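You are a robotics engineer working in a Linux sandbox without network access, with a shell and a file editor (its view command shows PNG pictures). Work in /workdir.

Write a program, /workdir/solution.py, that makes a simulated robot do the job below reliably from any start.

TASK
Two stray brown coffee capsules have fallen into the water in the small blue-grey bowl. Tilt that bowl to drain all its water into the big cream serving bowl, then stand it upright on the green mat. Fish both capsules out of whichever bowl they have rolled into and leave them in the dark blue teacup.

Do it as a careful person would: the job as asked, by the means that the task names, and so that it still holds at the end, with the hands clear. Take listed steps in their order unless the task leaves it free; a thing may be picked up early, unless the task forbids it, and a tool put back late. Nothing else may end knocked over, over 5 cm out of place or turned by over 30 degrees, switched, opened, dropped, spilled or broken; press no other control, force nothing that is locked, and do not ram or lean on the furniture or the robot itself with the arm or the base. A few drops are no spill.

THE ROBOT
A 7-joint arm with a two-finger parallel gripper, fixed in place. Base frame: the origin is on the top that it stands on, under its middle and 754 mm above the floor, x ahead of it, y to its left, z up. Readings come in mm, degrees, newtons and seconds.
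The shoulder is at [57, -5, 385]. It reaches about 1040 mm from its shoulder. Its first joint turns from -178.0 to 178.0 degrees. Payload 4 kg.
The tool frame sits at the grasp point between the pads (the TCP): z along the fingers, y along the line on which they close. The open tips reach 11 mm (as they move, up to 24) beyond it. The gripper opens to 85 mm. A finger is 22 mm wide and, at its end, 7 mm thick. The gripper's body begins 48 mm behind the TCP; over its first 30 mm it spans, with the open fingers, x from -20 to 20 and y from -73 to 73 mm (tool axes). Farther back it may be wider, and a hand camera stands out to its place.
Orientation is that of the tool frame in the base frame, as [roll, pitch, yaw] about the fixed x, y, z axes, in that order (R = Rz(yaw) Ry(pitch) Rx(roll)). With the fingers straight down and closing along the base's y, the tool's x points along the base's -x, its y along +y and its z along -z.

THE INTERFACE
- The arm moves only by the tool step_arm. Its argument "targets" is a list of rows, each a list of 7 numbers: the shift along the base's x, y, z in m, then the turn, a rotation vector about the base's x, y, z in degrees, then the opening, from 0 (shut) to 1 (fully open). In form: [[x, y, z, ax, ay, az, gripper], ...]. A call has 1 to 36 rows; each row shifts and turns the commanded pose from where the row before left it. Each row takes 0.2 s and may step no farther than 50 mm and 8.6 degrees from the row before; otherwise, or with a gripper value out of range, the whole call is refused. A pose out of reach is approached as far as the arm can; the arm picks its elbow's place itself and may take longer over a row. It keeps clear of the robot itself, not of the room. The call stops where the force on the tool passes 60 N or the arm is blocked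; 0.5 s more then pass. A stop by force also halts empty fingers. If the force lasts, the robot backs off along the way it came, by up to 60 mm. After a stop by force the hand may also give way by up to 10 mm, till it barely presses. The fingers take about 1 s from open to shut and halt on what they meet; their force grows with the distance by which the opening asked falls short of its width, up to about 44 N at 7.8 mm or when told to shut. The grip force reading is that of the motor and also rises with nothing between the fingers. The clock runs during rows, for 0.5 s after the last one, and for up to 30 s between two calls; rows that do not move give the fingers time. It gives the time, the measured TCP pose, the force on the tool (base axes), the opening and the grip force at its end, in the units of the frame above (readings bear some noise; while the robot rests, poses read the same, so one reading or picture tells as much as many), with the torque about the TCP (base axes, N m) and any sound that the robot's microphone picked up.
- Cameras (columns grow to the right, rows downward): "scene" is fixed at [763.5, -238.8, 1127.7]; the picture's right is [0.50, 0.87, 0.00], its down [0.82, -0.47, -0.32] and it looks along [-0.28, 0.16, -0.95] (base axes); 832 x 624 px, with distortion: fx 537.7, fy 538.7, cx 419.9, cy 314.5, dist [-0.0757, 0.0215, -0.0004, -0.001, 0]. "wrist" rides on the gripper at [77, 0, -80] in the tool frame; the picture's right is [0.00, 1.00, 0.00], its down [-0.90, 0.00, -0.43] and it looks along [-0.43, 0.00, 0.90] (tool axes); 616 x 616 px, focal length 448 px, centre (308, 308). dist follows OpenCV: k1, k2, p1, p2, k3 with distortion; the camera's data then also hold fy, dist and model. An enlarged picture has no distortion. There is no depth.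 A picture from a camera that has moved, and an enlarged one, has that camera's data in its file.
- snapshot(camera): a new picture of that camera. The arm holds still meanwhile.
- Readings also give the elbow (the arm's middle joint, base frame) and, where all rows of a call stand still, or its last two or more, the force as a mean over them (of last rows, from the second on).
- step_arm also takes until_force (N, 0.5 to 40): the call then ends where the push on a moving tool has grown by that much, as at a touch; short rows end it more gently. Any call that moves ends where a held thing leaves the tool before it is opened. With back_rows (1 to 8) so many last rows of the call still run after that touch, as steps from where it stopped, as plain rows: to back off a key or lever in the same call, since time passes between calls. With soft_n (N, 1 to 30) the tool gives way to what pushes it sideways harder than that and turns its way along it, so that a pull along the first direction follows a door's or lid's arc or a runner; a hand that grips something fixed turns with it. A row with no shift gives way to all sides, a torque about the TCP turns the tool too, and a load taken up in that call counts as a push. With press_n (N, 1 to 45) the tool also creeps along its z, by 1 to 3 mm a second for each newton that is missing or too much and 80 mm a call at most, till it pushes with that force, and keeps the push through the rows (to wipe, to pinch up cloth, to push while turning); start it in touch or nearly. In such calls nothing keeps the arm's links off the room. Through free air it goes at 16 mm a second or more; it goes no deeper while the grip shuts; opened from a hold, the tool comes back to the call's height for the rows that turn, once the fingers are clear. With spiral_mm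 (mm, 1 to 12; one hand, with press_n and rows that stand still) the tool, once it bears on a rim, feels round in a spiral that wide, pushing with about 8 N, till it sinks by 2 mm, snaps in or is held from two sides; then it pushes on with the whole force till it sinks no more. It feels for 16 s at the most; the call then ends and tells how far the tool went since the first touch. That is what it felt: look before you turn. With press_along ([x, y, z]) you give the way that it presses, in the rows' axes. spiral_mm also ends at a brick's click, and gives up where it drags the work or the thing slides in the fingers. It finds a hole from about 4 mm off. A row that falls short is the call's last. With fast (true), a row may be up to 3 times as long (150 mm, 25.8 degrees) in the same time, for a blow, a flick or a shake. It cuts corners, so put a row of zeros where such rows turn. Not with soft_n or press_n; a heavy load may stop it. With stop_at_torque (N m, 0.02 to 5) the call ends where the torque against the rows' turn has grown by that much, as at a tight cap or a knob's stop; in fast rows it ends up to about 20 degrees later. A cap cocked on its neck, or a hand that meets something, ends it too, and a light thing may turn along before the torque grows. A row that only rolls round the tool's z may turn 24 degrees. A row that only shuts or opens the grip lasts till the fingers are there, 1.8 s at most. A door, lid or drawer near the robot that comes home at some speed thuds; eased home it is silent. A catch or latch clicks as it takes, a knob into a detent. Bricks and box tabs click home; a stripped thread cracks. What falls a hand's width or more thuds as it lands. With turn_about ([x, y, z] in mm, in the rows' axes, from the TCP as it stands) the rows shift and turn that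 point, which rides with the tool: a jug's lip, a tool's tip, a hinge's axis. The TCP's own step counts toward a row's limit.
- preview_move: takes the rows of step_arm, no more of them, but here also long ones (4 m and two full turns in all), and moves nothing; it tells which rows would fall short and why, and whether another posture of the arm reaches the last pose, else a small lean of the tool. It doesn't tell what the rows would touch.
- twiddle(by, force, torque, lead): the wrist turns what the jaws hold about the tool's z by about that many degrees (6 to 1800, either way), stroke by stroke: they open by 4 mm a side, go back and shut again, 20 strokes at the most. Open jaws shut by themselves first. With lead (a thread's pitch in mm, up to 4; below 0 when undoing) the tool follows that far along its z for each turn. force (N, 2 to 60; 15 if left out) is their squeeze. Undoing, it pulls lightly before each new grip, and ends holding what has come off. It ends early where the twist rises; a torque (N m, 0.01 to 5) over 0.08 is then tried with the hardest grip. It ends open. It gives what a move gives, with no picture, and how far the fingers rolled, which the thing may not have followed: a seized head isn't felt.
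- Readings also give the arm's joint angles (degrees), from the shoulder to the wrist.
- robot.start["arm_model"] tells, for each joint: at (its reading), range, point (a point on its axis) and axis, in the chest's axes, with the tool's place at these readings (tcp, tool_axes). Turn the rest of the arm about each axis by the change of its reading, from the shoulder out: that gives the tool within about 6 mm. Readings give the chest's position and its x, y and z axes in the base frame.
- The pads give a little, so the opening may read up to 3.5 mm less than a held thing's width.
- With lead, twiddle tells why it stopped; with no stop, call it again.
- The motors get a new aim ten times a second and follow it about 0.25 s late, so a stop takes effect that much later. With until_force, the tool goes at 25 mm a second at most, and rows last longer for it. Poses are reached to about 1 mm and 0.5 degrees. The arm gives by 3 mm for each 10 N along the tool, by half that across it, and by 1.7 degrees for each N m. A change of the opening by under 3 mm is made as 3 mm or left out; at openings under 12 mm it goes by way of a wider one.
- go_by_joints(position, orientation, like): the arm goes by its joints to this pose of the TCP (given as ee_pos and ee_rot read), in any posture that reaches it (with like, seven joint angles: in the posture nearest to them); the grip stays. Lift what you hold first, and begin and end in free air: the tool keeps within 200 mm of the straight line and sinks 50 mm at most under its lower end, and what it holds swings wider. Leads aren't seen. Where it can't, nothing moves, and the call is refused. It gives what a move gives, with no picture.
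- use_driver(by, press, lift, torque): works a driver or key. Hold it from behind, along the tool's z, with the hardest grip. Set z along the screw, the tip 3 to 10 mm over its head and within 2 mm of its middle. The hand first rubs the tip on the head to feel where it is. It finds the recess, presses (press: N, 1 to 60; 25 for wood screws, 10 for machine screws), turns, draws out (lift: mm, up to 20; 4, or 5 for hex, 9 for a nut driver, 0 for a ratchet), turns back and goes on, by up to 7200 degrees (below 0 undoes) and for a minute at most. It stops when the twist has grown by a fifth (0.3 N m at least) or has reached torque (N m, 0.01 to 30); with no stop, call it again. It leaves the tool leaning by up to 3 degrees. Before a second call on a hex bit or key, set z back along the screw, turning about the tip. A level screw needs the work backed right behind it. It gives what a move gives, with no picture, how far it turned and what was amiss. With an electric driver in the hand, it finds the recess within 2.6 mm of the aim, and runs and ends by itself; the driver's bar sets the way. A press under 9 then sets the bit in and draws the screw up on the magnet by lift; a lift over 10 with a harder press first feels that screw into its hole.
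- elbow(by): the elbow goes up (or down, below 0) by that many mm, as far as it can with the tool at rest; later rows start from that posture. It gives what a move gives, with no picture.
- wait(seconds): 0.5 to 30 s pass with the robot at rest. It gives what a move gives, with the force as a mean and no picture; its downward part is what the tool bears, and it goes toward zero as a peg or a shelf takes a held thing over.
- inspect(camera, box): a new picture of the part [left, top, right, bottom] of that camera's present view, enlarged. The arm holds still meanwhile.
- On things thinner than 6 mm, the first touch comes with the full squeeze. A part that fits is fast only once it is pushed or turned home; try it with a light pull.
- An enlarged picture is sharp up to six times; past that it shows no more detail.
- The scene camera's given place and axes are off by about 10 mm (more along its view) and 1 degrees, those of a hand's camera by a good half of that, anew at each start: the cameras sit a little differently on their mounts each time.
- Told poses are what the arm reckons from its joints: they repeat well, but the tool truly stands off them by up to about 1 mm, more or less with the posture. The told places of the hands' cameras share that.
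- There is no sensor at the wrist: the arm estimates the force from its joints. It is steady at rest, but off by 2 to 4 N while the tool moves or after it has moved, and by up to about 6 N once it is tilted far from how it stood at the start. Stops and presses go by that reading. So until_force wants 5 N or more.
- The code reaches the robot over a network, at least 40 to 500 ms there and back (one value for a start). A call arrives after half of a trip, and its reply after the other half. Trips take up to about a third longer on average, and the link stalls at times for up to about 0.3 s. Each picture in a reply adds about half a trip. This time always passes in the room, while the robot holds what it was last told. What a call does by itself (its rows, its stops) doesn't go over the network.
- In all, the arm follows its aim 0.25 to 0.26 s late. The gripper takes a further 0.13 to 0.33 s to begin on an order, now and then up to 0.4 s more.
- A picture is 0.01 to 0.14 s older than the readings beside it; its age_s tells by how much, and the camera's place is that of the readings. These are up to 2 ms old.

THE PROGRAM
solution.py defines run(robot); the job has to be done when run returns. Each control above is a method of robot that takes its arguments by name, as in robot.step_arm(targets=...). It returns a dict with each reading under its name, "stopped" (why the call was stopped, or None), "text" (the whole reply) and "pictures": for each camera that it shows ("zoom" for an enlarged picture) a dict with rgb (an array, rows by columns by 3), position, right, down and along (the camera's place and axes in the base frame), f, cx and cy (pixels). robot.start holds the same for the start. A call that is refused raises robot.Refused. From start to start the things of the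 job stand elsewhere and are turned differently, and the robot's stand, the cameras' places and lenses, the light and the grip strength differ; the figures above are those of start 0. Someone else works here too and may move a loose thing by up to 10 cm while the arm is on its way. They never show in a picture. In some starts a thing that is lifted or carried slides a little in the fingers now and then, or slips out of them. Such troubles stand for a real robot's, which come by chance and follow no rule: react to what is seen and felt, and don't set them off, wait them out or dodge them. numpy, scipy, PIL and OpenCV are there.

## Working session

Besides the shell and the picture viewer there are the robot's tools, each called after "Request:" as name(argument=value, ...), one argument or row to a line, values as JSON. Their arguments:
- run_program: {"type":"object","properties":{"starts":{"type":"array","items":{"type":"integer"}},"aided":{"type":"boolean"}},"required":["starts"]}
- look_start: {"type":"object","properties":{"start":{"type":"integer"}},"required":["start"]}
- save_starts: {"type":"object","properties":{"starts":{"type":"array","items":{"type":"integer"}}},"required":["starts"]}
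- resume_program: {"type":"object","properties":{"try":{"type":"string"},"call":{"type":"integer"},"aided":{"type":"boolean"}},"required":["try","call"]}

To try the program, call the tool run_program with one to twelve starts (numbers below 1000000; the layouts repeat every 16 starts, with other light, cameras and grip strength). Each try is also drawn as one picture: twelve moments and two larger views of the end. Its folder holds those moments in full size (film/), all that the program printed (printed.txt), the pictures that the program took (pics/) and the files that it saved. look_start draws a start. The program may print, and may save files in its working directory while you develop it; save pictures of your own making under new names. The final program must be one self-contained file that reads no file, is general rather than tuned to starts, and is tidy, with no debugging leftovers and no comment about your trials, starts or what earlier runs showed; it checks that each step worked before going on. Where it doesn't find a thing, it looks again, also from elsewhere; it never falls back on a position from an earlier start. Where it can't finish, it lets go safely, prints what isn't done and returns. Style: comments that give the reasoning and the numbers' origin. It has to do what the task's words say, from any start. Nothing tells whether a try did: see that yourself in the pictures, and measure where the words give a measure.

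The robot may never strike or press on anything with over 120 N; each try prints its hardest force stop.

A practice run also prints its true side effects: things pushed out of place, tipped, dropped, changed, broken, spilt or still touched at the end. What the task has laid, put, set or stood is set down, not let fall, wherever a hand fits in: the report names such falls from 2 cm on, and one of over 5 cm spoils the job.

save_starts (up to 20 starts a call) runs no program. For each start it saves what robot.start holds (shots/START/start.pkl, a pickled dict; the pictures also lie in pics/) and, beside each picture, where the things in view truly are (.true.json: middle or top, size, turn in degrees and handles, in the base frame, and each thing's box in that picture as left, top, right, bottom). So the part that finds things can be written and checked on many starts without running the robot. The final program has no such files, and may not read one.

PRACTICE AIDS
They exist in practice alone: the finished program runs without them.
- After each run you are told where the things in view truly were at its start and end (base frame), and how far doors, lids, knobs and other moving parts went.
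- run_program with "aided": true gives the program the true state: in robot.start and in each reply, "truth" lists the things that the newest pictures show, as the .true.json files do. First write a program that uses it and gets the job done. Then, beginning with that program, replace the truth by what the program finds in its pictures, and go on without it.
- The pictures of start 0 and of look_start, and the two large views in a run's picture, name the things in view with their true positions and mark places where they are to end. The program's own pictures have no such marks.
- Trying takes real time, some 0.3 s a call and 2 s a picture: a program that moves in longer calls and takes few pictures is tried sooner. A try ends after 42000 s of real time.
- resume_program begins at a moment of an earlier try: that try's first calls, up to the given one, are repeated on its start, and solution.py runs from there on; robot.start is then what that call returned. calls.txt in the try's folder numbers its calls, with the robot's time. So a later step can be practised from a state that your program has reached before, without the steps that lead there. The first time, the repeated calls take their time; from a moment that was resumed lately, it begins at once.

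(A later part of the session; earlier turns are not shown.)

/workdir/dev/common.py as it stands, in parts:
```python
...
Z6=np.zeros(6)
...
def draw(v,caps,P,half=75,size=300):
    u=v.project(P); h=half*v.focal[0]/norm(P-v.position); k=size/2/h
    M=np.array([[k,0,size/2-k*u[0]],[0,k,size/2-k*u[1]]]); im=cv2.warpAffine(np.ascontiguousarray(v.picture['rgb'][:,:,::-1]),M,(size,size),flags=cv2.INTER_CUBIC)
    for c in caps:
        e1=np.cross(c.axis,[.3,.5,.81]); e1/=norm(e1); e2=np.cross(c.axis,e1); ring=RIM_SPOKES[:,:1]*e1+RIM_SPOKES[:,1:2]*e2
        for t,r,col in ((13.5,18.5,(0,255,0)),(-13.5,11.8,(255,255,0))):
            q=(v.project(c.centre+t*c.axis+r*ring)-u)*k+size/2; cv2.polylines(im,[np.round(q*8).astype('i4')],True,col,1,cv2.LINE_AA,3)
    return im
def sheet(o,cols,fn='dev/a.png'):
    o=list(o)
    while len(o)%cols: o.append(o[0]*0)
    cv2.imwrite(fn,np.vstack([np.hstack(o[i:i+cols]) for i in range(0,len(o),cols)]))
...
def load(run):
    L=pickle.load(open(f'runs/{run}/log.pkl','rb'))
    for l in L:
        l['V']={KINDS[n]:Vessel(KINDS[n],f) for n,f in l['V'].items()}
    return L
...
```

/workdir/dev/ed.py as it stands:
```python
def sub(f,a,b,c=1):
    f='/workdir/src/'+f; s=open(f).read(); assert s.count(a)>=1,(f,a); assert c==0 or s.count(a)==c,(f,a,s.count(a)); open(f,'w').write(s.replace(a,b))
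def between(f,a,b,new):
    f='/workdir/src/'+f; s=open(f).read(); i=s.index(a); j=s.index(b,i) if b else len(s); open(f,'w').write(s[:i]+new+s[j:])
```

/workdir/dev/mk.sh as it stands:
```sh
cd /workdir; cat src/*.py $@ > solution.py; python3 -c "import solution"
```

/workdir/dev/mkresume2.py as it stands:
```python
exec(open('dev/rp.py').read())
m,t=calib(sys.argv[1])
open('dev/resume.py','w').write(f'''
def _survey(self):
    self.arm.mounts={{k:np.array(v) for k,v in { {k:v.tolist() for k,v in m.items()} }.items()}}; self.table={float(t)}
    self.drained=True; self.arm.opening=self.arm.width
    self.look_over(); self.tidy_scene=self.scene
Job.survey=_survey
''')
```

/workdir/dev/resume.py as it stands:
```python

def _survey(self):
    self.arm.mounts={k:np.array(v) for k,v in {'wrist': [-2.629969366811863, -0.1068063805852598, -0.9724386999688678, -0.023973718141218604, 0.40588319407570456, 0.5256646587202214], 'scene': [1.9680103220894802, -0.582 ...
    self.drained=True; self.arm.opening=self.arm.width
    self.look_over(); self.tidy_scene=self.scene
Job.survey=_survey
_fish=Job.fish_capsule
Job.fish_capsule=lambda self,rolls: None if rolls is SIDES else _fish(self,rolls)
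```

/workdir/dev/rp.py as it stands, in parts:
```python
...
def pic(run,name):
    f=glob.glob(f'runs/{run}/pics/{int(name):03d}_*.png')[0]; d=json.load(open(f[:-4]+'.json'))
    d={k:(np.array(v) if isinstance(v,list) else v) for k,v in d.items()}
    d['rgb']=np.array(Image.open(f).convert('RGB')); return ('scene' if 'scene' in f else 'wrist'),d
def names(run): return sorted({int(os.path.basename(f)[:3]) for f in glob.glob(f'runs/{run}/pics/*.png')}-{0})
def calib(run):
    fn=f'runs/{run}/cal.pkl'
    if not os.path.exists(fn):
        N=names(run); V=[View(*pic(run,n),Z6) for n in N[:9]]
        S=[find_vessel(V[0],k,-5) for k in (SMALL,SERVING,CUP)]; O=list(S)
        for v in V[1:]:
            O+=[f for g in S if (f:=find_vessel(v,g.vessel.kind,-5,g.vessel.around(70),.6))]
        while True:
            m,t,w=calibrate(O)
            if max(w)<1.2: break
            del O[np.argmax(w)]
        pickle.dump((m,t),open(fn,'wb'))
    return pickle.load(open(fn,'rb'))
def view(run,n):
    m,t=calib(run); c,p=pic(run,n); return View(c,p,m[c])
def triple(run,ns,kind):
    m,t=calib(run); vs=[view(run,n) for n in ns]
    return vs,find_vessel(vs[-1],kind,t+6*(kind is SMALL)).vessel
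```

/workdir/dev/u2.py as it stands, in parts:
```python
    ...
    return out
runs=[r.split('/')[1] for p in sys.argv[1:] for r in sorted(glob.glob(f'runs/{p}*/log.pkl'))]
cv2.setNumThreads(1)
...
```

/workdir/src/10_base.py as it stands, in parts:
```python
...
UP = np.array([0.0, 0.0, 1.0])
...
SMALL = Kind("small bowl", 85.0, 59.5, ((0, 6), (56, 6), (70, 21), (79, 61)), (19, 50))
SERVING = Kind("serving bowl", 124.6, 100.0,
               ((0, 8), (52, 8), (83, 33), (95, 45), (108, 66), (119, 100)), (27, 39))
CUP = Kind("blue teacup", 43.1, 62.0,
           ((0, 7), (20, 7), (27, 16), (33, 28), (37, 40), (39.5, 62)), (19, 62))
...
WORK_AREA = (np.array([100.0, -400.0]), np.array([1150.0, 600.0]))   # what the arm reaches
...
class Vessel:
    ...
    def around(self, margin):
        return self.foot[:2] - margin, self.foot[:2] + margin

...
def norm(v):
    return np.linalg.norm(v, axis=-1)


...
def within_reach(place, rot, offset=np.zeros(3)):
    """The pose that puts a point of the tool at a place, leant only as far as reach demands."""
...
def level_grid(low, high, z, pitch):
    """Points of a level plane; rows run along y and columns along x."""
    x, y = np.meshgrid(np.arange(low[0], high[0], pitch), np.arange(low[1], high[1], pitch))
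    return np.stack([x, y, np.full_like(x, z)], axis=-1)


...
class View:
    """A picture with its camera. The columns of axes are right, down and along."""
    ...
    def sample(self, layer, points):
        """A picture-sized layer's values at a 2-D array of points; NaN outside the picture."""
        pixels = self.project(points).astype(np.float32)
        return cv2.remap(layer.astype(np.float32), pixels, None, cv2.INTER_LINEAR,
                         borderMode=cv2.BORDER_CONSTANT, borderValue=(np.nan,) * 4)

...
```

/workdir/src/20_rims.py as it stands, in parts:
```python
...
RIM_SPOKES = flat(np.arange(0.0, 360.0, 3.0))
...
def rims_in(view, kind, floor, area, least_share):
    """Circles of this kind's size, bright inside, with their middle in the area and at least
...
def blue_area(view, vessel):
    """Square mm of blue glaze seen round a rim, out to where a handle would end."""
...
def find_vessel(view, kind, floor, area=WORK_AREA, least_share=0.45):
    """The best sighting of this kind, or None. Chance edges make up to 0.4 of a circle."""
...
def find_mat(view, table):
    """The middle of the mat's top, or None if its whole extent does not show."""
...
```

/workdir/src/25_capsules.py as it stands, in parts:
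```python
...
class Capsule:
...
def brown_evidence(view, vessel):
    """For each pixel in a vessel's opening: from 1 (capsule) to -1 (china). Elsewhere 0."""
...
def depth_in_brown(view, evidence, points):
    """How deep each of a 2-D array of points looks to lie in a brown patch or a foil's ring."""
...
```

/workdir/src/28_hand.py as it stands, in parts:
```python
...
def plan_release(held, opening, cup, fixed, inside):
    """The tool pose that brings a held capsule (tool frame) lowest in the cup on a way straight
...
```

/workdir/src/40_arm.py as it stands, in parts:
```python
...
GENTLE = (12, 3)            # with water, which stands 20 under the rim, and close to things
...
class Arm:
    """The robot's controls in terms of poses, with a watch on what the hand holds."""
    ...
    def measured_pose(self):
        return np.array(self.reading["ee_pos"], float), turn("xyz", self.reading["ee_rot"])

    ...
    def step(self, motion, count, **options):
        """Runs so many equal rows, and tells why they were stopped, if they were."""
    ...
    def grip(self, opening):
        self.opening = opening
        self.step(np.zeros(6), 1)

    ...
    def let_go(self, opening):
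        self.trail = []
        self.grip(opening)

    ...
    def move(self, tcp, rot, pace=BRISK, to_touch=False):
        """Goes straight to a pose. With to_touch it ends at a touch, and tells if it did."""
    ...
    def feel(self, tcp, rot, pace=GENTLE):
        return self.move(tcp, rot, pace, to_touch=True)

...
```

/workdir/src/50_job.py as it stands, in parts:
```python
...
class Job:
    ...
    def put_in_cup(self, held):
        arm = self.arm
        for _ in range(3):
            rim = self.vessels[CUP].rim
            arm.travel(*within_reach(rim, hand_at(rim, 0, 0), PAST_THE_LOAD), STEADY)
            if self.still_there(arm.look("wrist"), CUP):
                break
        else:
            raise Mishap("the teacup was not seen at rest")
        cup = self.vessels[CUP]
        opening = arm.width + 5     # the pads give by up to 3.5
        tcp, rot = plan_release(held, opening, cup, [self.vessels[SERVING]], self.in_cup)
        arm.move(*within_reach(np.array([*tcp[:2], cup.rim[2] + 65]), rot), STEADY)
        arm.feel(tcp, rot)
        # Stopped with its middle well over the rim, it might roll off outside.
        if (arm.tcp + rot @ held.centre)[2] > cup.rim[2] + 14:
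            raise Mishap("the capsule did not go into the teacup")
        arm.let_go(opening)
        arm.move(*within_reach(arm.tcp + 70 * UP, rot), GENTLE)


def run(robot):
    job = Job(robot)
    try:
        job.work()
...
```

View /workdir/runs/021_start107/film.png

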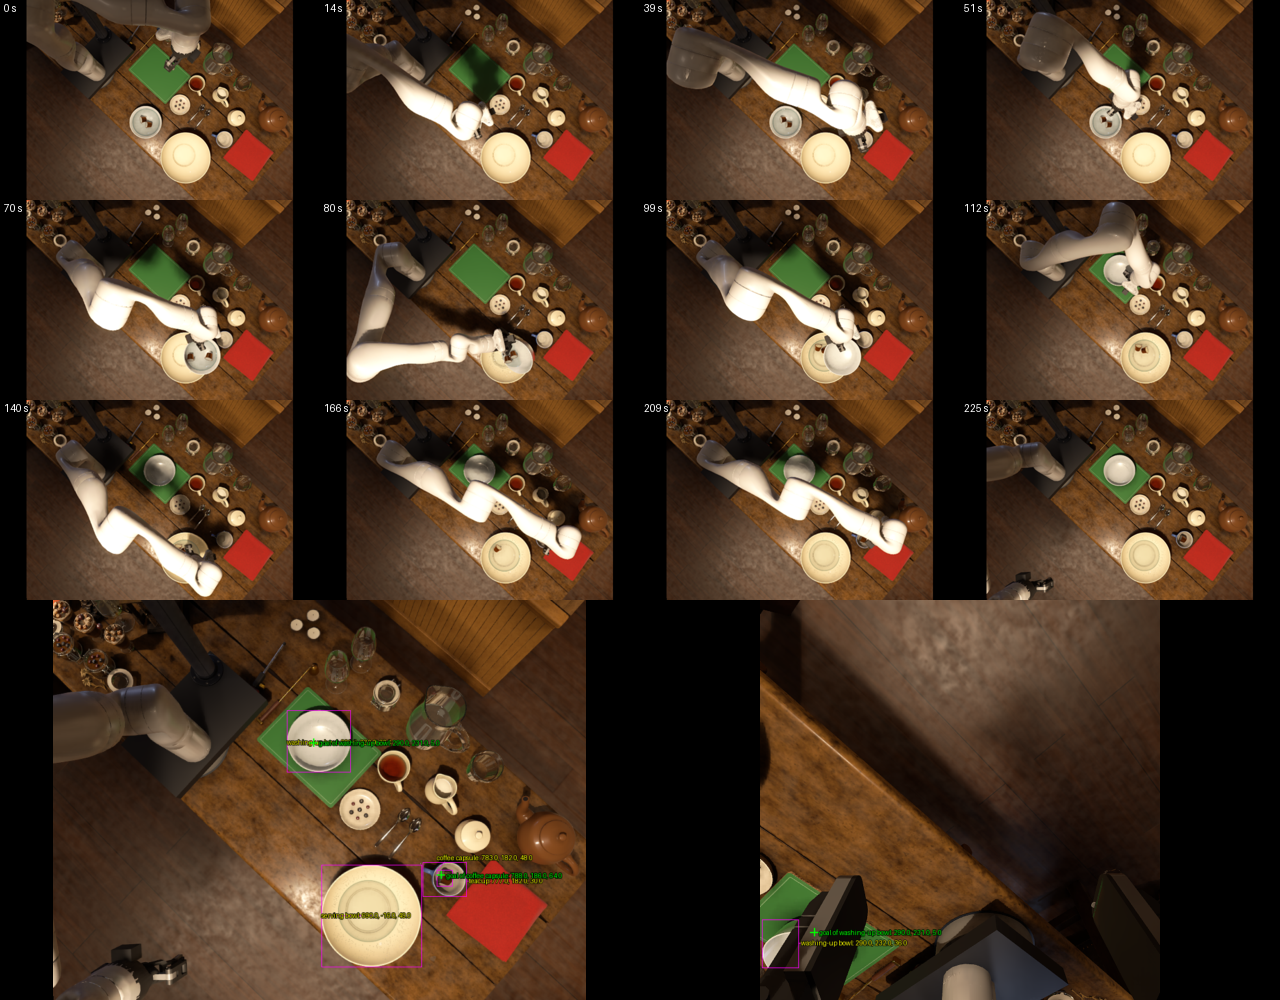

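```bash
cd /workdir && cat > dev/last.py <<'EOF'
# the last N wrist pictures of a run
import sys,glob,cv2,numpy as np
F=sorted(glob.glob(f'runs/{sys.argv[1]}/pics/*_wrist.png'))[-int(sys.argv[2]):]; o=[]
for f in F:
    im=cv2.resize(cv2.imread(f),(320,320),interpolation=cv2.INTER_AREA); cv2.putText(im,f.split('/')[-1][:3],(5,20),0,.6,(0,255,255),2); o.append(im)
c=5
while len(o)%c: o.append(o[0]*0)
cv2.imwrite('dev/b.png',np.vstack([np.hstack(o[i:i+c]) for i in range(0,len(o),c)]))
EOF
python3 dev/last.py 021_start107 20; tail -66 runs/021_start107/calls.txt | tr '\n' ';'
```

```text
64 121.5 s go_by_joints;65 121.6 s snapshot;66 126.5 s step_arm;67 127.6 s wait;68 127.6 s snapshot;69 130.6 s step_arm;70 131.6 s wait;71 131.7 s snapshot;72 134.6 s step_arm;73 135.7 s wait;74 135.8 s snapshot;75 140.4 s step_arm;76 141.3 s step_arm;77 141.4 s snapshot;78 144.3 s step_arm;79 144.3 s snapshot;80 146.8 s step_arm;81 148.9 s step_arm;82 150.2 s step_arm;83 151.2 s step_arm;84 154.3 s step_arm;85 154.4 s snapshot;86 157.3 s step_arm;87 161.1 s step_arm;88 162.4 s step_arm;89 163.4 s step_arm;90 164.3 s step_arm;91 165.7 s step_arm;92 167.0 s step_arm;93 169.2 s step_arm;94 170.2 s wait;95 170.3 s snapshot;96 173.2 s step_arm;97 174.3 s wait;98 174.3 s snapshot;99 177.1 s step_arm;100 178.1 s wait;101 178.2 s snapshot;102 180.5 s step_arm;103 181.5 s step_arm;104 181.6 s snapshot;105 184.4 s step_arm;106 184.5 s snapshot;107 187.0 s step_arm;108 188.9 s step_arm;109 190.3 s step_arm;110 191.5 s step_arm;111 196.2 s step_arm;112 196.2 s snapshot;113 198.2 s step_arm;114 202.0 s step_arm;115 203.1 s step_arm;116 204.9 s step_arm;117 206.4 s step_arm;118 209.2 s step_arm;119 210.2 s wait;120 210.3 s snapshot;121 213.4 s step_arm;122 214.4 s wait;123 214.5 s snapshot;124 217.5 s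 step_arm;125 218.5 s wait;126 218.6 s snapshot;127 223.7 s step_arm;128 224.8 s go_by_joints;129 224.8 s snapshot;
```

View /workdir/dev/b.png

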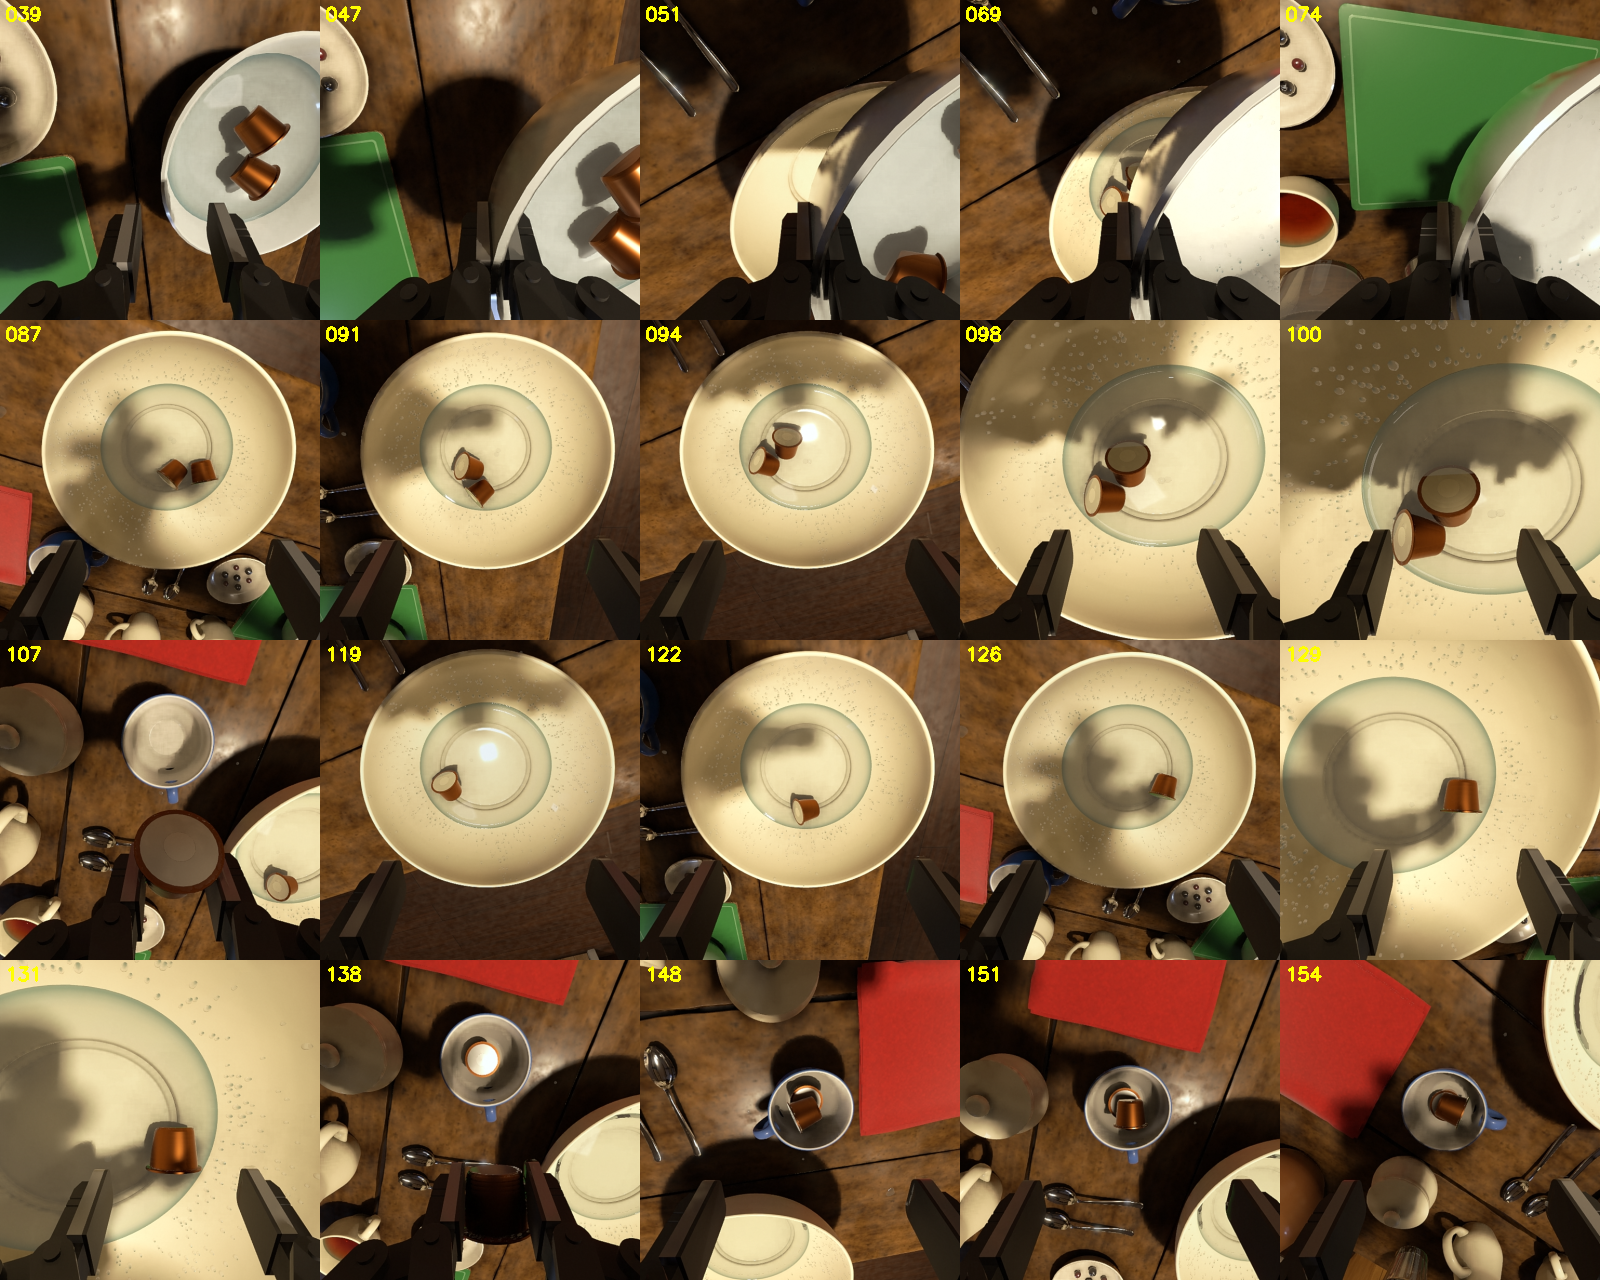

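```bash
cd /workdir && cat > dev/probe_rel.py <<'EOF'

def run(robot):
    arm=Arm(robot)
    def tell(tag):
        r=robot.snapshot(camera="wrist")
        print(tag, np.round(arm.measured_pose()[0]), arm.width, arm.reading["finger_force"], [(x['centre'],x['tilt']) for x in r['truth'] if x['name'].startswith('coffee')], arm.reading.get("stopped"))
    print(arm.reading['ee_rot']); tell('held'); arm.grip(arm.width+5); tell('opened')
    for _ in range(5):
        arm.step(np.array([0,0,.008,0,0,0]),1); tell('up')
EOF
sh dev/mk.sh dev/probe_rel.py
```

```text
(no output)
```

Request:
resume_program(
  try="021_start107",
  call=87,
  aided=true,
)

```text
start 107: the program ran to its end; ended at 168 s after 13 calls; force stops 0; side effects: coffee capsule is still touched; picture: runs/022_start107/film.png
truly, at the start (base frame, mm): washing-up bowl middle [420.0, -21.0, 30.0], turned -1.0 degrees; serving bowl middle [690.0, -16.0, 49.0], turned -1.0 degrees; table mat top [290.0, 231.0, 5.0], turned -1.0 degrees; coffee capsule middle [440.0, -22.0, 31.0], turned -24.0 degrees; teacup middle [777.0, 182.0, 30.0], turned -160.0 degrees; coffee capsule middle [400.0, -21.0, 31.0], turned -20.0 degrees; clip jar clasp middle [338.0, 408.0, 63.0], turned to 0.0 degrees (shut 0.0, open 140.0); water jug middle [509.0, 462.0, 104.0], turned -11.0 degrees; wine glass middle [203.0, 403.0, 78.0], turned -1.0 degrees; teacup middle [496.0, 307.0, 30.0], turned -31.0 degrees; clip jar lid middle [339.0, 456.0, 65.0], turned to -0.0 degrees (shut 0.0, open 215.0); blueberry middle [482.0, 193.0, 9.0], turned 79.0 degrees
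truly, at the end (base frame, mm): washing-up bowl middle [290.0, 232.0, 36.0], turned -85.0 degrees; serving bowl middle [690.0, -16.0, 49.0], turned -1.0 degrees; table mat top [290.0, 231.0, 5.0], turned -1.0 degrees; coffee capsule middle [788.0, 187.0, 57.0], turned 6.0 degrees; teacup middle [777.0, 182.0, 30.0], turned -160.0 degrees; coffee capsule middle [639.0, -16.0, 31.0], turned 27.0 degrees; sugar bowl lid middle [766.0, 318.0, 75.0], turned -1.0 degrees; sugar bowl middle [766.0, 318.0, 32.0], turned -1.0 degrees; teaspoon middle [639.0, 195.0, 6.0], turned 93.0 degrees; napkin middle [960.0, 220.0, 1.0], its own corners [[862.0, 115.0, 0.0], [868.0, 115.0, 1.0], [866.0, 122.0, 2.0], [863.0, 126.0, 3.0]], 26% lying open; teaspoon middle [594.0, 196.0, 6.0], turned 89.0 degrees; milk jug middle [637.0, 345.0, 49.0], turned -21.0 degrees; teapot middle [909.0, 440.0, 59.0], turned -11.0 degrees; blueberry middle [518.0, 172.0, 9.0], turned -1.0 degrees; teapot lid middle [912.0, 439.0, 128.0], turned -11.0 degrees; berry dish middle [494.0, 172.0, 10.0], turned -1.0 degrees
truly, parts that move: clip jar clasp turns from 0 (shut) to 140 (open) degrees: 0 at the start, 0 to 0 on the way, 0 at the end; clip jar lid turns from 0 (shut) to 215 (open) degrees: -0 at the start, -0 to -0 on the way, -0 at the end
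[179.9, -7.9, 14.2]
held [790. 186.  44.] 29.5 17.0 [([798.0, 189.0, 34.0], 56), ([639.0, -16.0, 31.0], 64)] None
opened [790. 186.  45.] 36.5 33.3 [([794.0, 190.0, 25.0], 33), ([639.0, -16.0, 31.0], 64)] None
up [790. 186.  53.] 36.5 20.3 [([788.0, 186.0, 26.0], 1), ([639.0, -16.0, 31.0], 64)] None
up [789. 186.  61.] 36.5 20.2 [([787.0, 186.0, 34.0], 1), ([639.0, -16.0, 31.0], 64)] None
up [789. 186.  69.] 36.5 20.5 [([788.0, 186.0, 43.0], 1), ([639.0, -16.0, 31.0], 64)] None
up [789. 186.  76.] 36.5 20.2 [([787.0, 186.0, 49.0], 1), ([639.0, -16.0, 31.0], 64)] None
up [790. 187.  84.] 36.5 19.9 [([787.0, 187.0, 57.0], 1), ([639.0, -16.0, 31.0], 64)] None
```

```bash
cd /workdir && cat > dev/u4.py <<'EOF'
exec(open('dev/rp.py').read())
for foot in ((788,186,-1.),(850,243,-3.),(710,295,-9.)):
  cup=Vessel(CUP,np.array(foot)); serving=Vessel(SERVING,cup.foot+[-95,-205,0])
  for ax,c in (((.82,0,-.57),(2.5,0,13)),((-.82,0,-.57),(-2.5,0,13)),((0,0,-1.),(0,0,16)),((.95,0,.3),(3,0,10))):
    held=Capsule(np.array(c,float),np.array(ax)); out=[]
    for op in (34.5,39,40,41,43):
        tcp,rot=plan_release(held,op,cup,[serving],[]); out.append(round((tcp+rot@held.centre-cup.foot)[2]))
    print(foot,ax,out)
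EOF
python3 dev/u4.py
```

```text
(788, 186, -1.0) (0.82, 0, -0.57) [34, 40, 42, 44, 46]
(788, 186, -1.0) (-0.82, 0, -0.57) [32, 38, 40, 40, 44]
(788, 186, -1.0) (0, 0, -1.0) [34, 36, 38, 40, 42]
(788, 186, -1.0) (0.95, 0, 0.3) [38, 44, 46, 46, 50]
(850, 243, -3.0) (0.82, 0, -0.57) [46, 46, 46, 46, 50]
(850, 243, -3.0) (-0.82, 0, -0.57) [38, 42, 44, 42, 44]
(850, 243, -3.0) (0, 0, -1.0) [40, 42, 42, 42, 46]
(850, 243, -3.0) (0.95, 0, 0.3) [48, 48, 48, 48, 52]
(710, 295, -9.0) (0.82, 0, -0.57) [34, 40, 42, 44, 46]
(710, 295, -9.0) (-0.82, 0, -0.57) [32, 38, 40, 40, 44]
(710, 295, -9.0) (0, 0, -1.0) [30, 36, 36, 38, 40]
(710, 295, -9.0) (0.95, 0, 0.3) [36, 44, 44, 46, 50]
```

```bash
cd /workdir && python3 - <<'EOF'
exec(open('dev/ed.py').read())
sub('50_job.py','''        arm.let_go(opening)
        arm.move(*within_reach(arm.tcp + 70 * UP, rot), GENTLE)
''','''        arm.let_go(opening)
        # Sliding down, it may wedge its flange between the pads. From 12 higher on, the cup has
        # room for an opening wider than its longest diagonal, which is 40.6.
        arm.feel(arm.tcp + 12 * UP, rot)
        arm.grip(max(opening, 42))
        arm.move(*within_reach(arm.tcp + 60 * UP, rot), GENTLE)
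''')
EOF
python3 dev/mkresume2.py 021_start107; sh dev/mk.sh dev/hook.py dev/resume.py; awk 'length>100' src/*.py
```

```text
(no output)
```

```bash
cd /workdir && cat > dev/probe_rel.py <<'EOF'

def run(robot):
    arm=Arm(robot); rot=arm.rot
    def tell(tag):
        r=robot.snapshot(camera="wrist")
        print(tag, np.round(arm.measured_pose()[0]), arm.width, arm.reading["finger_force"], [(x['name'][:6],x['centre'],x['tilt']) for x in r['truth'] if x['name'][:6] in('coffee','teacup')], arm.reading.get("stopped"))
    opening=arm.width+5
    arm.let_go(opening); tell('opened')
    arm.feel(arm.tcp + 12 * UP, rot); tell('up')
    arm.grip(max(opening, 42)); tell('wider')
    arm.move(*within_reach(arm.tcp + 60 * UP, rot), GENTLE); tell('out')
EOF
sh dev/mk.sh dev/probe_rel.py
```

```text
(no output)
```

Request:
resume_program(
  try="021_start107",
  call=87,
  aided=true,
)

```text
start 107: the program ran to its end; ended at 167 s after 8 calls; force stops 0; side effects: none; picture: runs/023_start107/film.png
truly, at the start (base frame, mm): washing-up bowl middle [420.0, -21.0, 30.0], turned -1.0 degrees; serving bowl middle [690.0, -16.0, 49.0], turned -1.0 degrees; table mat top [290.0, 231.0, 5.0], turned -1.0 degrees; coffee capsule middle [440.0, -22.0, 31.0], turned -24.0 degrees; teacup middle [777.0, 182.0, 30.0], turned -160.0 degrees; coffee capsule middle [400.0, -21.0, 31.0], turned -20.0 degrees; clip jar clasp middle [338.0, 408.0, 63.0], turned to 0.0 degrees (shut 0.0, open 140.0); water jug middle [509.0, 462.0, 104.0], turned -11.0 degrees; wine glass middle [203.0, 403.0, 78.0], turned -1.0 degrees; teacup middle [496.0, 307.0, 30.0], turned -31.0 degrees; clip jar lid middle [339.0, 456.0, 65.0], turned to -0.0 degrees (shut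 0.0, open 215.0); blueberry middle [482.0, 193.0, 9.0], turned 79.0 degrees
truly, at the end (base frame, mm): washing-up bowl middle [290.0, 232.0, 36.0], turned -85.0 degrees; serving bowl middle [690.0, -16.0, 49.0], turned -1.0 degrees; table mat top [290.0, 231.0, 5.0], turned -1.0 degrees; coffee capsule middle [788.0, 187.0, 20.0], turned 14.0 degrees; teacup middle [777.0, 182.0, 30.0], turned -160.0 degrees; coffee capsule middle [639.0, -16.0, 31.0], turned 27.0 degrees; sugar bowl lid middle [766.0, 318.0, 75.0], turned -1.0 degrees; sugar bowl middle [766.0, 318.0, 32.0], turned -1.0 degrees; teaspoon middle [639.0, 195.0, 6.0], turned 93.0 degrees; napkin middle [960.0, 220.0, 1.0], its own corners [[862.0, 115.0, 0.0], [868.0, 115.0, 1.0], [866.0, 122.0, 2.0], [863.0, 126.0, 3.0]], 26% lying open; teaspoon middle [594.0, 196.0, 6.0], turned 89.0 degrees; milk jug middle [637.0, 345.0, 49.0], turned -21.0 degrees; teapot lid middle [912.0, 439.0, 128.0], turned -11.0 degrees; teapot middle [909.0, 440.0, 59.0], turned -11.0 degrees; blueberry middle [518.0, 172.0, 9.0], turned -1.0 degrees; redcurrant middle [505.0, 151.0, 8.0], turned -161.0 degrees
truly, parts that move: clip jar clasp turns from 0 (shut) to 140 (open) degrees: 0 at the start, 0 to 0 on the way, 0 at the end; clip jar lid turns from 0 (shut) to 215 (open) degrees: -0 at the start, -0 to -0 on the way, -0 at the end
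opened [790. 187.  45.] 36.5 20.3 [('coffee', [792.0, 189.0, 24.0], 22), ('teacup', [777.0, 182.0, 30.0], 0), ('coffee', [639.0, -16.0, 31.0], 64)] None
up [790. 187.  58.] 34.5 0.0 [('coffee', [788.0, 187.0, 20.0], 0), ('teacup', [777.0, 182.0, 30.0], 0), ('coffee', [639.0, -16.0, 31.0], 64)] stopped in row 1: the held thing left the tool; the commanded pose is now the measured one
wider [790. 187.  58.] 42.5 0.1 [('coffee', [788.0, 187.0, 20.0], 0), ('teacup', [777.0, 182.0, 30.0], 0), ('coffee', [639.0, -16.0, 31.0], 64)] None
out [790. 187. 119.] 42.5 0.0 [('coffee', [788.0, 187.0, 20.0], 0), ('teacup', [777.0, 182.0, 30.0], 0), ('coffee', [639.0, -16.0, 31.0], 64)] None
```

```bash
cd /workdir && cat > dev/u5.py <<'EOF'
exec(open('dev/rp.py').read())
from multiprocessing import Pool
def one(run):
    N=[n for n in names(run) if pic(run,n)[0]=='wrist'][-3:]
    vs,cup=triple(run,N,CUP)
    grid = level_grid(*cup.around(60), cup.foot[2] + 28, 1.0)
    A=[int(np.sum(depth_in_brown(v, brown_evidence(v, cup), grid) > 0.5)) for v in vs]
    im=draw(vs[1],[],cup.foot+40*UP,50,200); cv2.putText(im,run[-3:],(3,16),0,.6,(0,255,255),2)
    return run,A,round(np.mean(A)),im
runs=[r.split('/')[1] for p in sys.argv[1:] for r in sorted(glob.glob(f'runs/{p}*'))]
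cv2.setNumThreads(1)
R=Pool(2).map(one,runs,1)
for r in R: print(*r[:3])
sheet([r[3] for r in R],6)
EOF
python3 dev/u5.py 019 021
```

```text
multiprocessing.pool.RemoteTraceback: 
"""
Traceback (most recent call last):
  File "/workdir/dev/u5.py", line 5, in one
    vs,cup=triple(run,N,CUP)
           ~~~~~~^^^^^^^^^^^
  File "<string>", line 26, in triple
  File "<string>", line 16, in calib
AttributeError: 'NoneType' object has no attribute 'vessel'
"""

The above exception was the direct cause of the following exception:

Traceback (most recent call last):
  File "/workdir/dev/u5.py", line 12, in <module>
    R=Pool(2).map(one,runs,1)
AttributeError: 'NoneType' object has no attribute 'vessel'
```

View /workdir/dev/a.png

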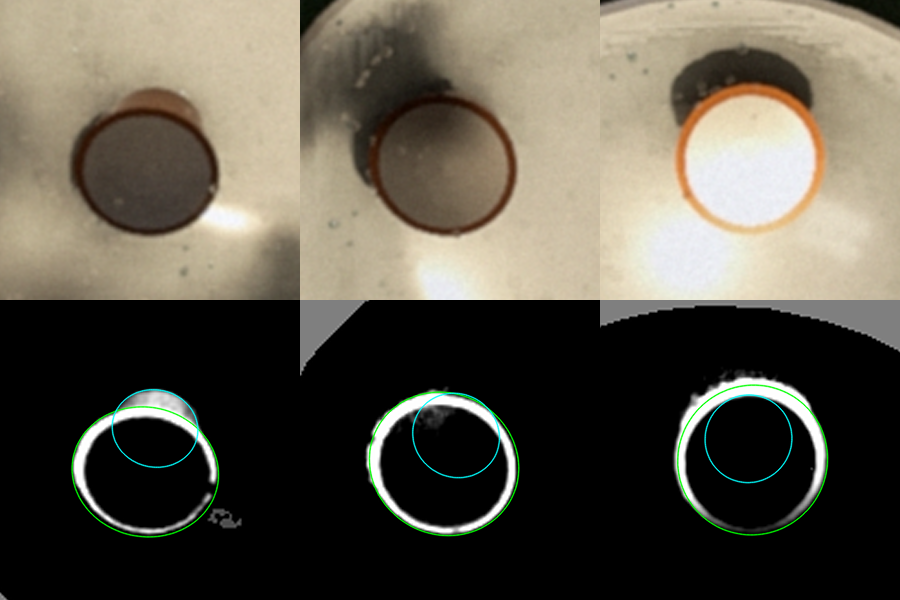

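```bash
cd /workdir && cat > dev/u6.py <<'EOF'
exec(open('dev/rp.py').read())
from multiprocessing import Pool
def one(run):
    out=[]
    for n in names(run):
        c,p=pic(run,n)
        if c!='scene': continue
        v=View(c,p,Z6); S=[find_vessel(v,k,-5) for k in (SMALL,SERVING,CUP)]
        out.append(f"{n}:"+','.join(f'{s.share:.2f}' if s else '-' for s in S)+('' if find_mat(v,-5) is not None else ' nomat'))
        if len(out)==2: break
    return run,out
runs=[r.split('/')[1] for p in sys.argv[1:] for r in sorted(glob.glob(f'runs/{p}*'))]
cv2.setNumThreads(1)
for r in Pool(2).map(one,runs,1): print(*r)
EOF
python3 dev/u6.py 019 021
```

```text
019_start100 ['3:0.97,0.99,-', '45:0.97,0.99,-']
019_start101 ['3:1.00,1.00,1.00', '35:1.00,1.00,1.00']
019_start102 ['3:1.00,1.00,1.00', '36:1.00,1.00,1.00']
019_start103 ['3:1.00,1.00,0.99', '35:1.00,1.00,0.99']
019_start104 ['3:1.00,1.00,1.00', '35:1.00,1.00,1.00']
019_start105 ['3:1.00,1.00,1.00', '35:1.00,1.00,1.00']
021_start106 ['3:1.00,0.99,1.00', '37:1.00,0.99,1.00']
021_start107 ['3:1.00,1.00,1.00', '35:1.00,1.00,1.00']
021_start108 ['3:1.00,1.00,1.00', '35:1.00,1.00,1.00']
021_start109 ['3:1.00,1.00,1.00', '34:1.00,1.00,1.00']
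021_start110 ['3:1.00,0.97,1.00', '35:1.00,0.97,1.00']
021_start111 ['3:1.00,1.00,1.00', '35:1.00,1.00,1.00']
```

```bash
cd /workdir && python3 - <<'EOF'
exec(open('dev/rp.py').read())
run='019_start100'
c,p=pic(run,3); v=View(c,p,Z6)
for s in rims_in(v,CUP,-5,WORK_AREA,.3): print(s.vessel.foot,round(s.radius,1),round(s.share,2),round(blue_area(v,s.vessel)))
im=p['rgb'][:,:,::-1]; z=draw(v,[],np.array([750,252,50.]),90,624)
cv2.imwrite('dev/a.png',np.hstack([im,z]))
EOF
```

```text
[762.6 240.9  -5. ] 45.2 1.0 0
[512.9 370.5  -5. ] 45.7 0.97 0
[795.7 413.1  -5. ] 40.1 0.94 0
[678.4 566.4  -5. ] 44.0 0.59 0
[522.6 226.2  -5. ] 46.3 0.52 0
[485.6 497.6  -5. ] 45.4 0.49 0
[203.5 541.6  -5. ] 40.9 0.48 0
```

View /workdir/dev/a.png

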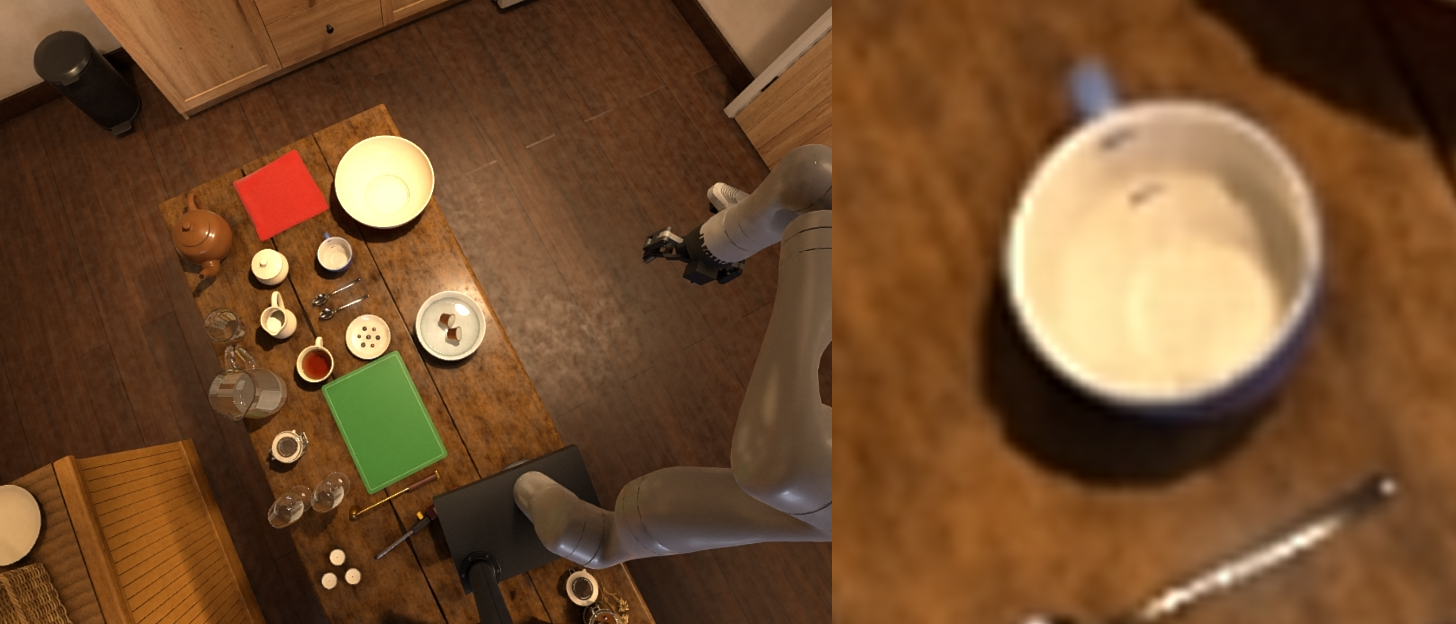

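```bash
cd /workdir && cat > dev/u7.py <<'EOF'
# colours round every cup-sized rim, with whether it is the blue cup
exec(open('dev/rp.py').read())
from multiprocessing import Pool
CUPS={100:(750,251),101:(801,199),102:(711,295),103:(840,100),104:(767,260),105:(848,243),106:(803,297),107:(788,186),108:(742,245),109:(778,208),110:(793,191),111:(778,170)}
def ring(view,vessel):
    radii = vessel.kind.radius + np.arange(-5, 30)
    return view.sample(view.rgb, vessel.rim + RIM_SPOKES[:, None] * radii[:, None])
def one(job):
    run,items=job; out=[]
    if items is None:
        cup=np.array(CUPS[int(run.split('start')[1])]); P=[(n,*pic(run,n)) for n in names(run)]
    elif items=='log':
        L=load(run); cup=L[-1]['V'][CUP].foot[:2]; P=[(i,l['cam'],l['pic']) for i,l in enumerate(L[:48])]
    ns=0
    for n,c,p in P:
        v=View(c,p,Z6)
        if c=='scene':
            ns+=1
            if ns>1: continue
        for s in rims_in(v,CUP,-5,WORK_AREA if c=='scene' else (np.array([350.,50]),np.array([950.,520])),.45):
            out.append((run,n,c,norm(s.vessel.foot[:2]-cup)<45,s.share,ring(v,s.vessel).astype('f2')))
    return out
jobs=[(r.split('/')[1],None) for p in ('019','021') for r in sorted(glob.glob(f'runs/{p}*'))]+[(r.split('/')[1],'log') for p in ('012','013','014','016','017') for r in sorted(glob.glob(f'runs/{p}*/log.pkl'))]
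cv2.setNumThreads(1)
pickle.dump(sum(Pool(2).map(one,jobs,1),[]),open('dev/rings.pkl','wb'))
EOF
time python3 dev/u7.py; cat > dev/u8.py <<'EOF'
import pickle,numpy as np,warnings
warnings.simplefilter('ignore')
R=pickle.load(open('dev/rings.pkl','rb')); radii=43.1+np.arange(-5,30)
def area(c,a,b):
    c=c.astype('f4'); white=np.nanmedian(c[:,:4],axis=(0,1))+1
    if white[2]<.4*white[0]+10: return 0.
    r,g,bl=np.moveaxis(c*white[0]/white,2,0)
    return np.sum((bl>a*r+b)*radii)*2*np.pi/120
for cam in ('scene','wrist'):
    T=[r for r in R if r[2]==cam and r[3] and r[4]>.8]; F=[r for r in R if r[2]==cam and not r[3]]
    print(cam,len(T),len(F))
    for a,b in ((1.6,10),(1.5,10),(1.4,10),(1.3,10),(1.2,10),(1.4,6),(1.3,6),(1.3,14),(1.2,14),(1.1,20)):
        t=np.sort([area(r[5],a,b) for r in T]); f=np.sort([area(r[5],a,b) for r in F])[::-1]
        print(a,b,'true',t[:8].round().astype(int),'false',f[:8].round().astype(int))
EOF
python3 dev/u8.py
```

```text
scene 36 172
1.6 10 true [  0  50  50  90  90  95  96 114] false [70  0  0  0  0  0  0  0]
1.5 10 true [  6  90  90 131 135 135 146 157] false [73 21  7  7  0  0  0  0]
1.4 10 true [ 27 126 126 151 162 162 181 192] false [84 44 24 22 20 15 15 11]
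1.3 10 true [ 65 148 148 193 208 208 229 233] false [1299  600  198  114   87   84   79   79]
1.2 10 true [ 88 175 175 255 258 274 274 277] false [2929 1475 1065  918  662  449  366  310]
1.4 6 true [ 35 140 140 183 183 199 206 206] false [84 62 53 32 27 24 15 15]
1.3 6 true [ 67 155 155 243 249 249 249 252] false [2541  772  555  141  133  123  120  107]
1.3 14 true [ 54 134 134 148 164 164 198 210] false [585 366  95  84  67  62  53  42]
1.2 14 true [ 83 152 152 188 242 249 249 251] false [2894  957  788  440  360  249  248  239]
1.1 20 true [ 93 159 159 178 253 258 260 267] false [3057 2366 1185  984  930  632  519  516]
wrist 442 968
1.6 10 true [  0   6   8  37  51  98 103 113] false [329 260 210 194 155 148 141 140]
1.5 10 true [  0  31  37 117 127 139 142 143] false [368 340 337 320 319 276 248 233]
1.4 10 true [  0 108 111 139 141 155 166 174] false [990 950 458 400 352 348 313 312]
1.3 10 true [  0 141 148 151 167 191 215 220] false [1530 1467  642  562  461  426  414  391]
1.2 10 true [  0 166 171 247 247 256 258 258] false [2140 2065 1659 1642 1381 1353 1232 1159]
1.4 6 true [  0 133 134 141 151 172 196 207] false [1071 1055  876  419  359  354  347  321]
1.3 6 true [  0 155 168 179 191 236 244 258] false [1642 1551 1371 1051  980  769  489  468]
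1.3 14 true [  0 120 124 137 148 172 186 187] false [1419 1334  419  415  404  375  374  342]
1.2 14 true [  0 149 162 195 212 226 227 244] false [2070 1946 1456 1162  891  851  728  636]
1.1 20 true [  0 153 157 226 231 244 244 248] false [4166 2253 2234 2186 2084 1933 1453 1280]
real	2m42.187s
user	5m6.191s
sys	0m3.471s
```

```bash
cd /workdir && cat > dev/u9.py <<'EOF'
exec(open('dev/u8.py').read().split('for cam in')[0])
A=[(area(r[5],1.6,10),)+r[:5] for r in R]
for a in sorted([a for a in A if not a[4] and a[0]>20],reverse=True):
    print('false',round(a[0]),a[1:4],round(a[5],2),'true there:',[(round(b[0]),round(b[5],2)) for b in A if b[1:3]==a[1:3] and b[4]])
for a in sorted([a for a in A if a[4] and a[5]>.8 and a[0]<100]): print('true',round(a[0]),a[1:4],round(a[5],2))
EOF
python3 dev/u9.py
```

```text
false 329 ('019_start102', 124, 'wrist') 0.76 true there: [(573, 0.85)]
false 260 ('012_start5', 22, 'wrist') 0.54 true there: [(691, 0.71)]
false 210 ('012_start5', 24, 'wrist') 0.46 true there: [(370, 0.45)]
false 194 ('019_start102', 182, 'wrist') 0.71 true there: [(542, 0.93)]
false 155 ('019_start101', 18, 'wrist') 0.62 true there: [(696, 1.0)]
false 148 ('019_start101', 25, 'wrist') 0.62 true there: [(323, 0.99)]
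false 141 ('012_start5', 4, 'wrist') 0.58 true there: [(602, 1.0)]
false 140 ('016_start1', 41, 'wrist') 0.55 true there: [(459, 0.92)]
false 135 ('013_start7', 30, 'wrist') 0.46 true there: [(1012, 0.92)]
false 135 ('019_start102', 108, 'wrist') 0.54 true there: [(300, 0.99)]
false 132 ('013_start10', 38, 'wrist') 0.76 true there: []
false 127 ('013_start5', 4, 'wrist') 0.59 true there: [(617, 1.0)]
false 125 ('014_start7', 32, 'wrist') 0.49 true there: [(1134, 0.97)]
false 113 ('014_start7', 4, 'wrist') 0.6 true there: [(475, 1.0)]
false 107 ('013_start7', 4, 'wrist') 0.6 true there: [(501, 1.0)]
false 104 ('019_start103', 18, 'wrist') 0.58 true there: [(517, 1.0)]
false 104 ('019_start104', 131, 'wrist') 0.47 true there: []
false 98 ('013_start10', 30, 'wrist') 0.47 true there: []
false 94 ('016_start1', 30, 'wrist') 0.5 true there: [(460, 0.94)]
false 91 ('013_start5', 6, 'wrist') 0.56 true there: [(451, 1.0)]
false 87 ('019_start101', 33, 'wrist') 0.68 true there: [(285, 1.0)]
false 87 ('012_start5', 6, 'wrist') 0.57 true there: [(460, 1.0)]
false 87 ('014_start7', 6, 'wrist') 0.61 true there: [(157, 0.99)]
false 87 ('013_start7', 6, 'wrist') 0.62 true there: [(145, 1.0)]
false 86 ('019_start103', 134, 'wrist') 0.48 true there: [(1290, 0.95)]
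false 74 ('019_start102', 188, 'wrist') 0.6 true there: [(326, 1.0)]
false 73 ('019_start103', 87, 'wrist') 0.52 true there: [(1235, 0.99)]
false 73 ('021_start108', 109, 'wrist') 0.47 true there: [(286, 0.96)]
false 70 ('019_start101', 3, 'scene') 0.67 true there: [(180, 1.0)]
false 66 ('021_start108', 126, 'wrist') 0.57 true there: [(398, 0.82)]
false 63 ('013_start10', 40, 'wrist') 0.47 true there: []
false 63 ('019_start102', 117, 'wrist') 0.57 true there: [(322, 0.99)]
false 61 ('021_start108', 159, 'wrist') 0.61 true there: [(412, 0.85)]
false 61 ('013_start7', 19, 'wrist') 0.51 true there: []
false 59 ('019_start103', 25, 'wrist') 0.62 true there: [(312, 0.99)]
false 57 ('013_start10', 6, 'wrist') 0.62 true there: [(386, 0.88)]
false 50 ('019_start105', 25, 'wrist') 0.61 true there: [(516, 1.0)]
false 49 ('021_start109', 25, 'wrist') 0.59 true there: [(532, 1.0)]
false 49 ('016_start13', 6, 'wrist') 0.59 true there: [(511, 0.95)]
false 48 ('012_start0', 4, 'wrist') 0.58 true there: [(518, 0.98)]
false 46 ('012_start2', 6, 'wrist') 0.61 true there: [(295, 0.98)]
false 44 ('014_start12', 7, 'wrist') 0.63 true there: [(226, 1.0)]
false 42 ('019_start104', 137, 'wrist') 0.49 true there: []
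false 41 ('013_start5', 8, 'wrist') 0.68 true there: [(350, 1.0)]
false 41 ('012_start5', 8, 'wrist') 0.67 true there: [(368, 1.0)]
false 40 ('017_start2', 7, 'wrist') 0.69 true there: [(149, 1.0)]
false 37 ('019_start101', 29, 'wrist') 0.64 true there: [(307, 1.0)]
false 37 ('014_start0', 4, 'wrist') 0.6 true there: [(423, 0.99)]
false 37 ('013_start2', 6, 'wrist') 0.62 true there: [(291, 0.96)]
false 35 ('021_start106', 27, 'wrist') 0.61 true there: [(357, 1.0)]
false 33 ('017_start2', 6, 'wrist') 0.62 true there: [(293, 0.99)]
false 33 ('013_start2', 7, 'wrist') 0.65 true there: [(149, 1.0)]
false 32 ('016_start14', 6, 'wrist') 0.57 true there: [(411, 0.89)]
false 32 ('016_start6', 6, 'wrist') 0.57 true there: [(314, 0.97)]
false 31 ('012_start6', 6, 'wrist') 0.57 true there: [(305, 0.98)]
false 29 ('012_start2', 7, 'wrist') 0.65 true there: [(146, 1.0)]
false 27 ('021_start108', 29, 'wrist') 0.55 true there: [(252, 1.0)]
false 26 ('016_start1', 6, 'wrist') 0.6 true there: [(244, 1.0)]
false 22 ('021_start108', 25, 'wrist') 0.93 true there: [(344, 1.0)]
true 0 ('019_start100', 3, 'scene') 1.0
true 0 ('019_start105', 181, 'wrist') 0.89
true 6 ('014_start12', 28, 'wrist') 0.94
true 8 ('014_start12', 45, 'wrist') 0.95
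true 37 ('014_start12', 47, 'wrist') 0.82
true 50 ('016_start4', 0, 'scene') 1.0
true 50 ('017_start4', 0, 'scene') 1.0
true 51 ('014_start12', 27, 'wrist') 0.88
true 90 ('013_start2', 0, 'scene') 1.0
true 90 ('017_start2', 0, 'scene') 1.0
true 95 ('016_start14', 0, 'scene') 1.0
true 96 ('012_start2', 0, 'scene') 1.0
true 98 ('017_start2', 37, 'wrist') 1.0
```

```bash
cd /workdir && python3 - <<'EOF'
s=open('dev/rp.py').read()
s=s.replace("""        N=names(run); V=[View(*pic(run,n),Z6) for n in N[:9]]
        S=[find_vessel(V[0],k,-5) for k in (SMALL,SERVING,CUP)]; O=list(S)
        for v in V[1:]:
""","""        N=names(run); k=[i for i,n in enumerate(N) if pic(run,n)[0]=='scene'][1]; V=[View(*pic(run,n),Z6) for n in N[:k]]
        S=[next(f for v in V if (f:=find_vessel(v,k,-5))) for k in (SMALL,SERVING,CUP)]; O=list(S)
        for v in V[-8:]:
""")
open('dev/rp.py','w').write(s)
EOF
python3 dev/u5.py 019 021
```

```text
019_start100 [0, 0, 1823] 608
019_start101 [1617, 1881, 2100] 1866
019_start102 [1818, 1943, 1700] 1820
019_start103 [596, 946, 638] 727
019_start104 [1785, 1631, 2040] 1819
019_start105 [1834, 2098, 2309] 2080
021_start106 [1866, 1565, 1978] 1803
021_start107 [1533, 1681, 1248] 1487
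021_start108 [2460, 2374, 2641] 2492
021_start109 [2114, 1852, 1473] 1813
021_start110 [2316, 2298, 2235] 2283
021_start111 [1655, 1770, 1975] 1800
```

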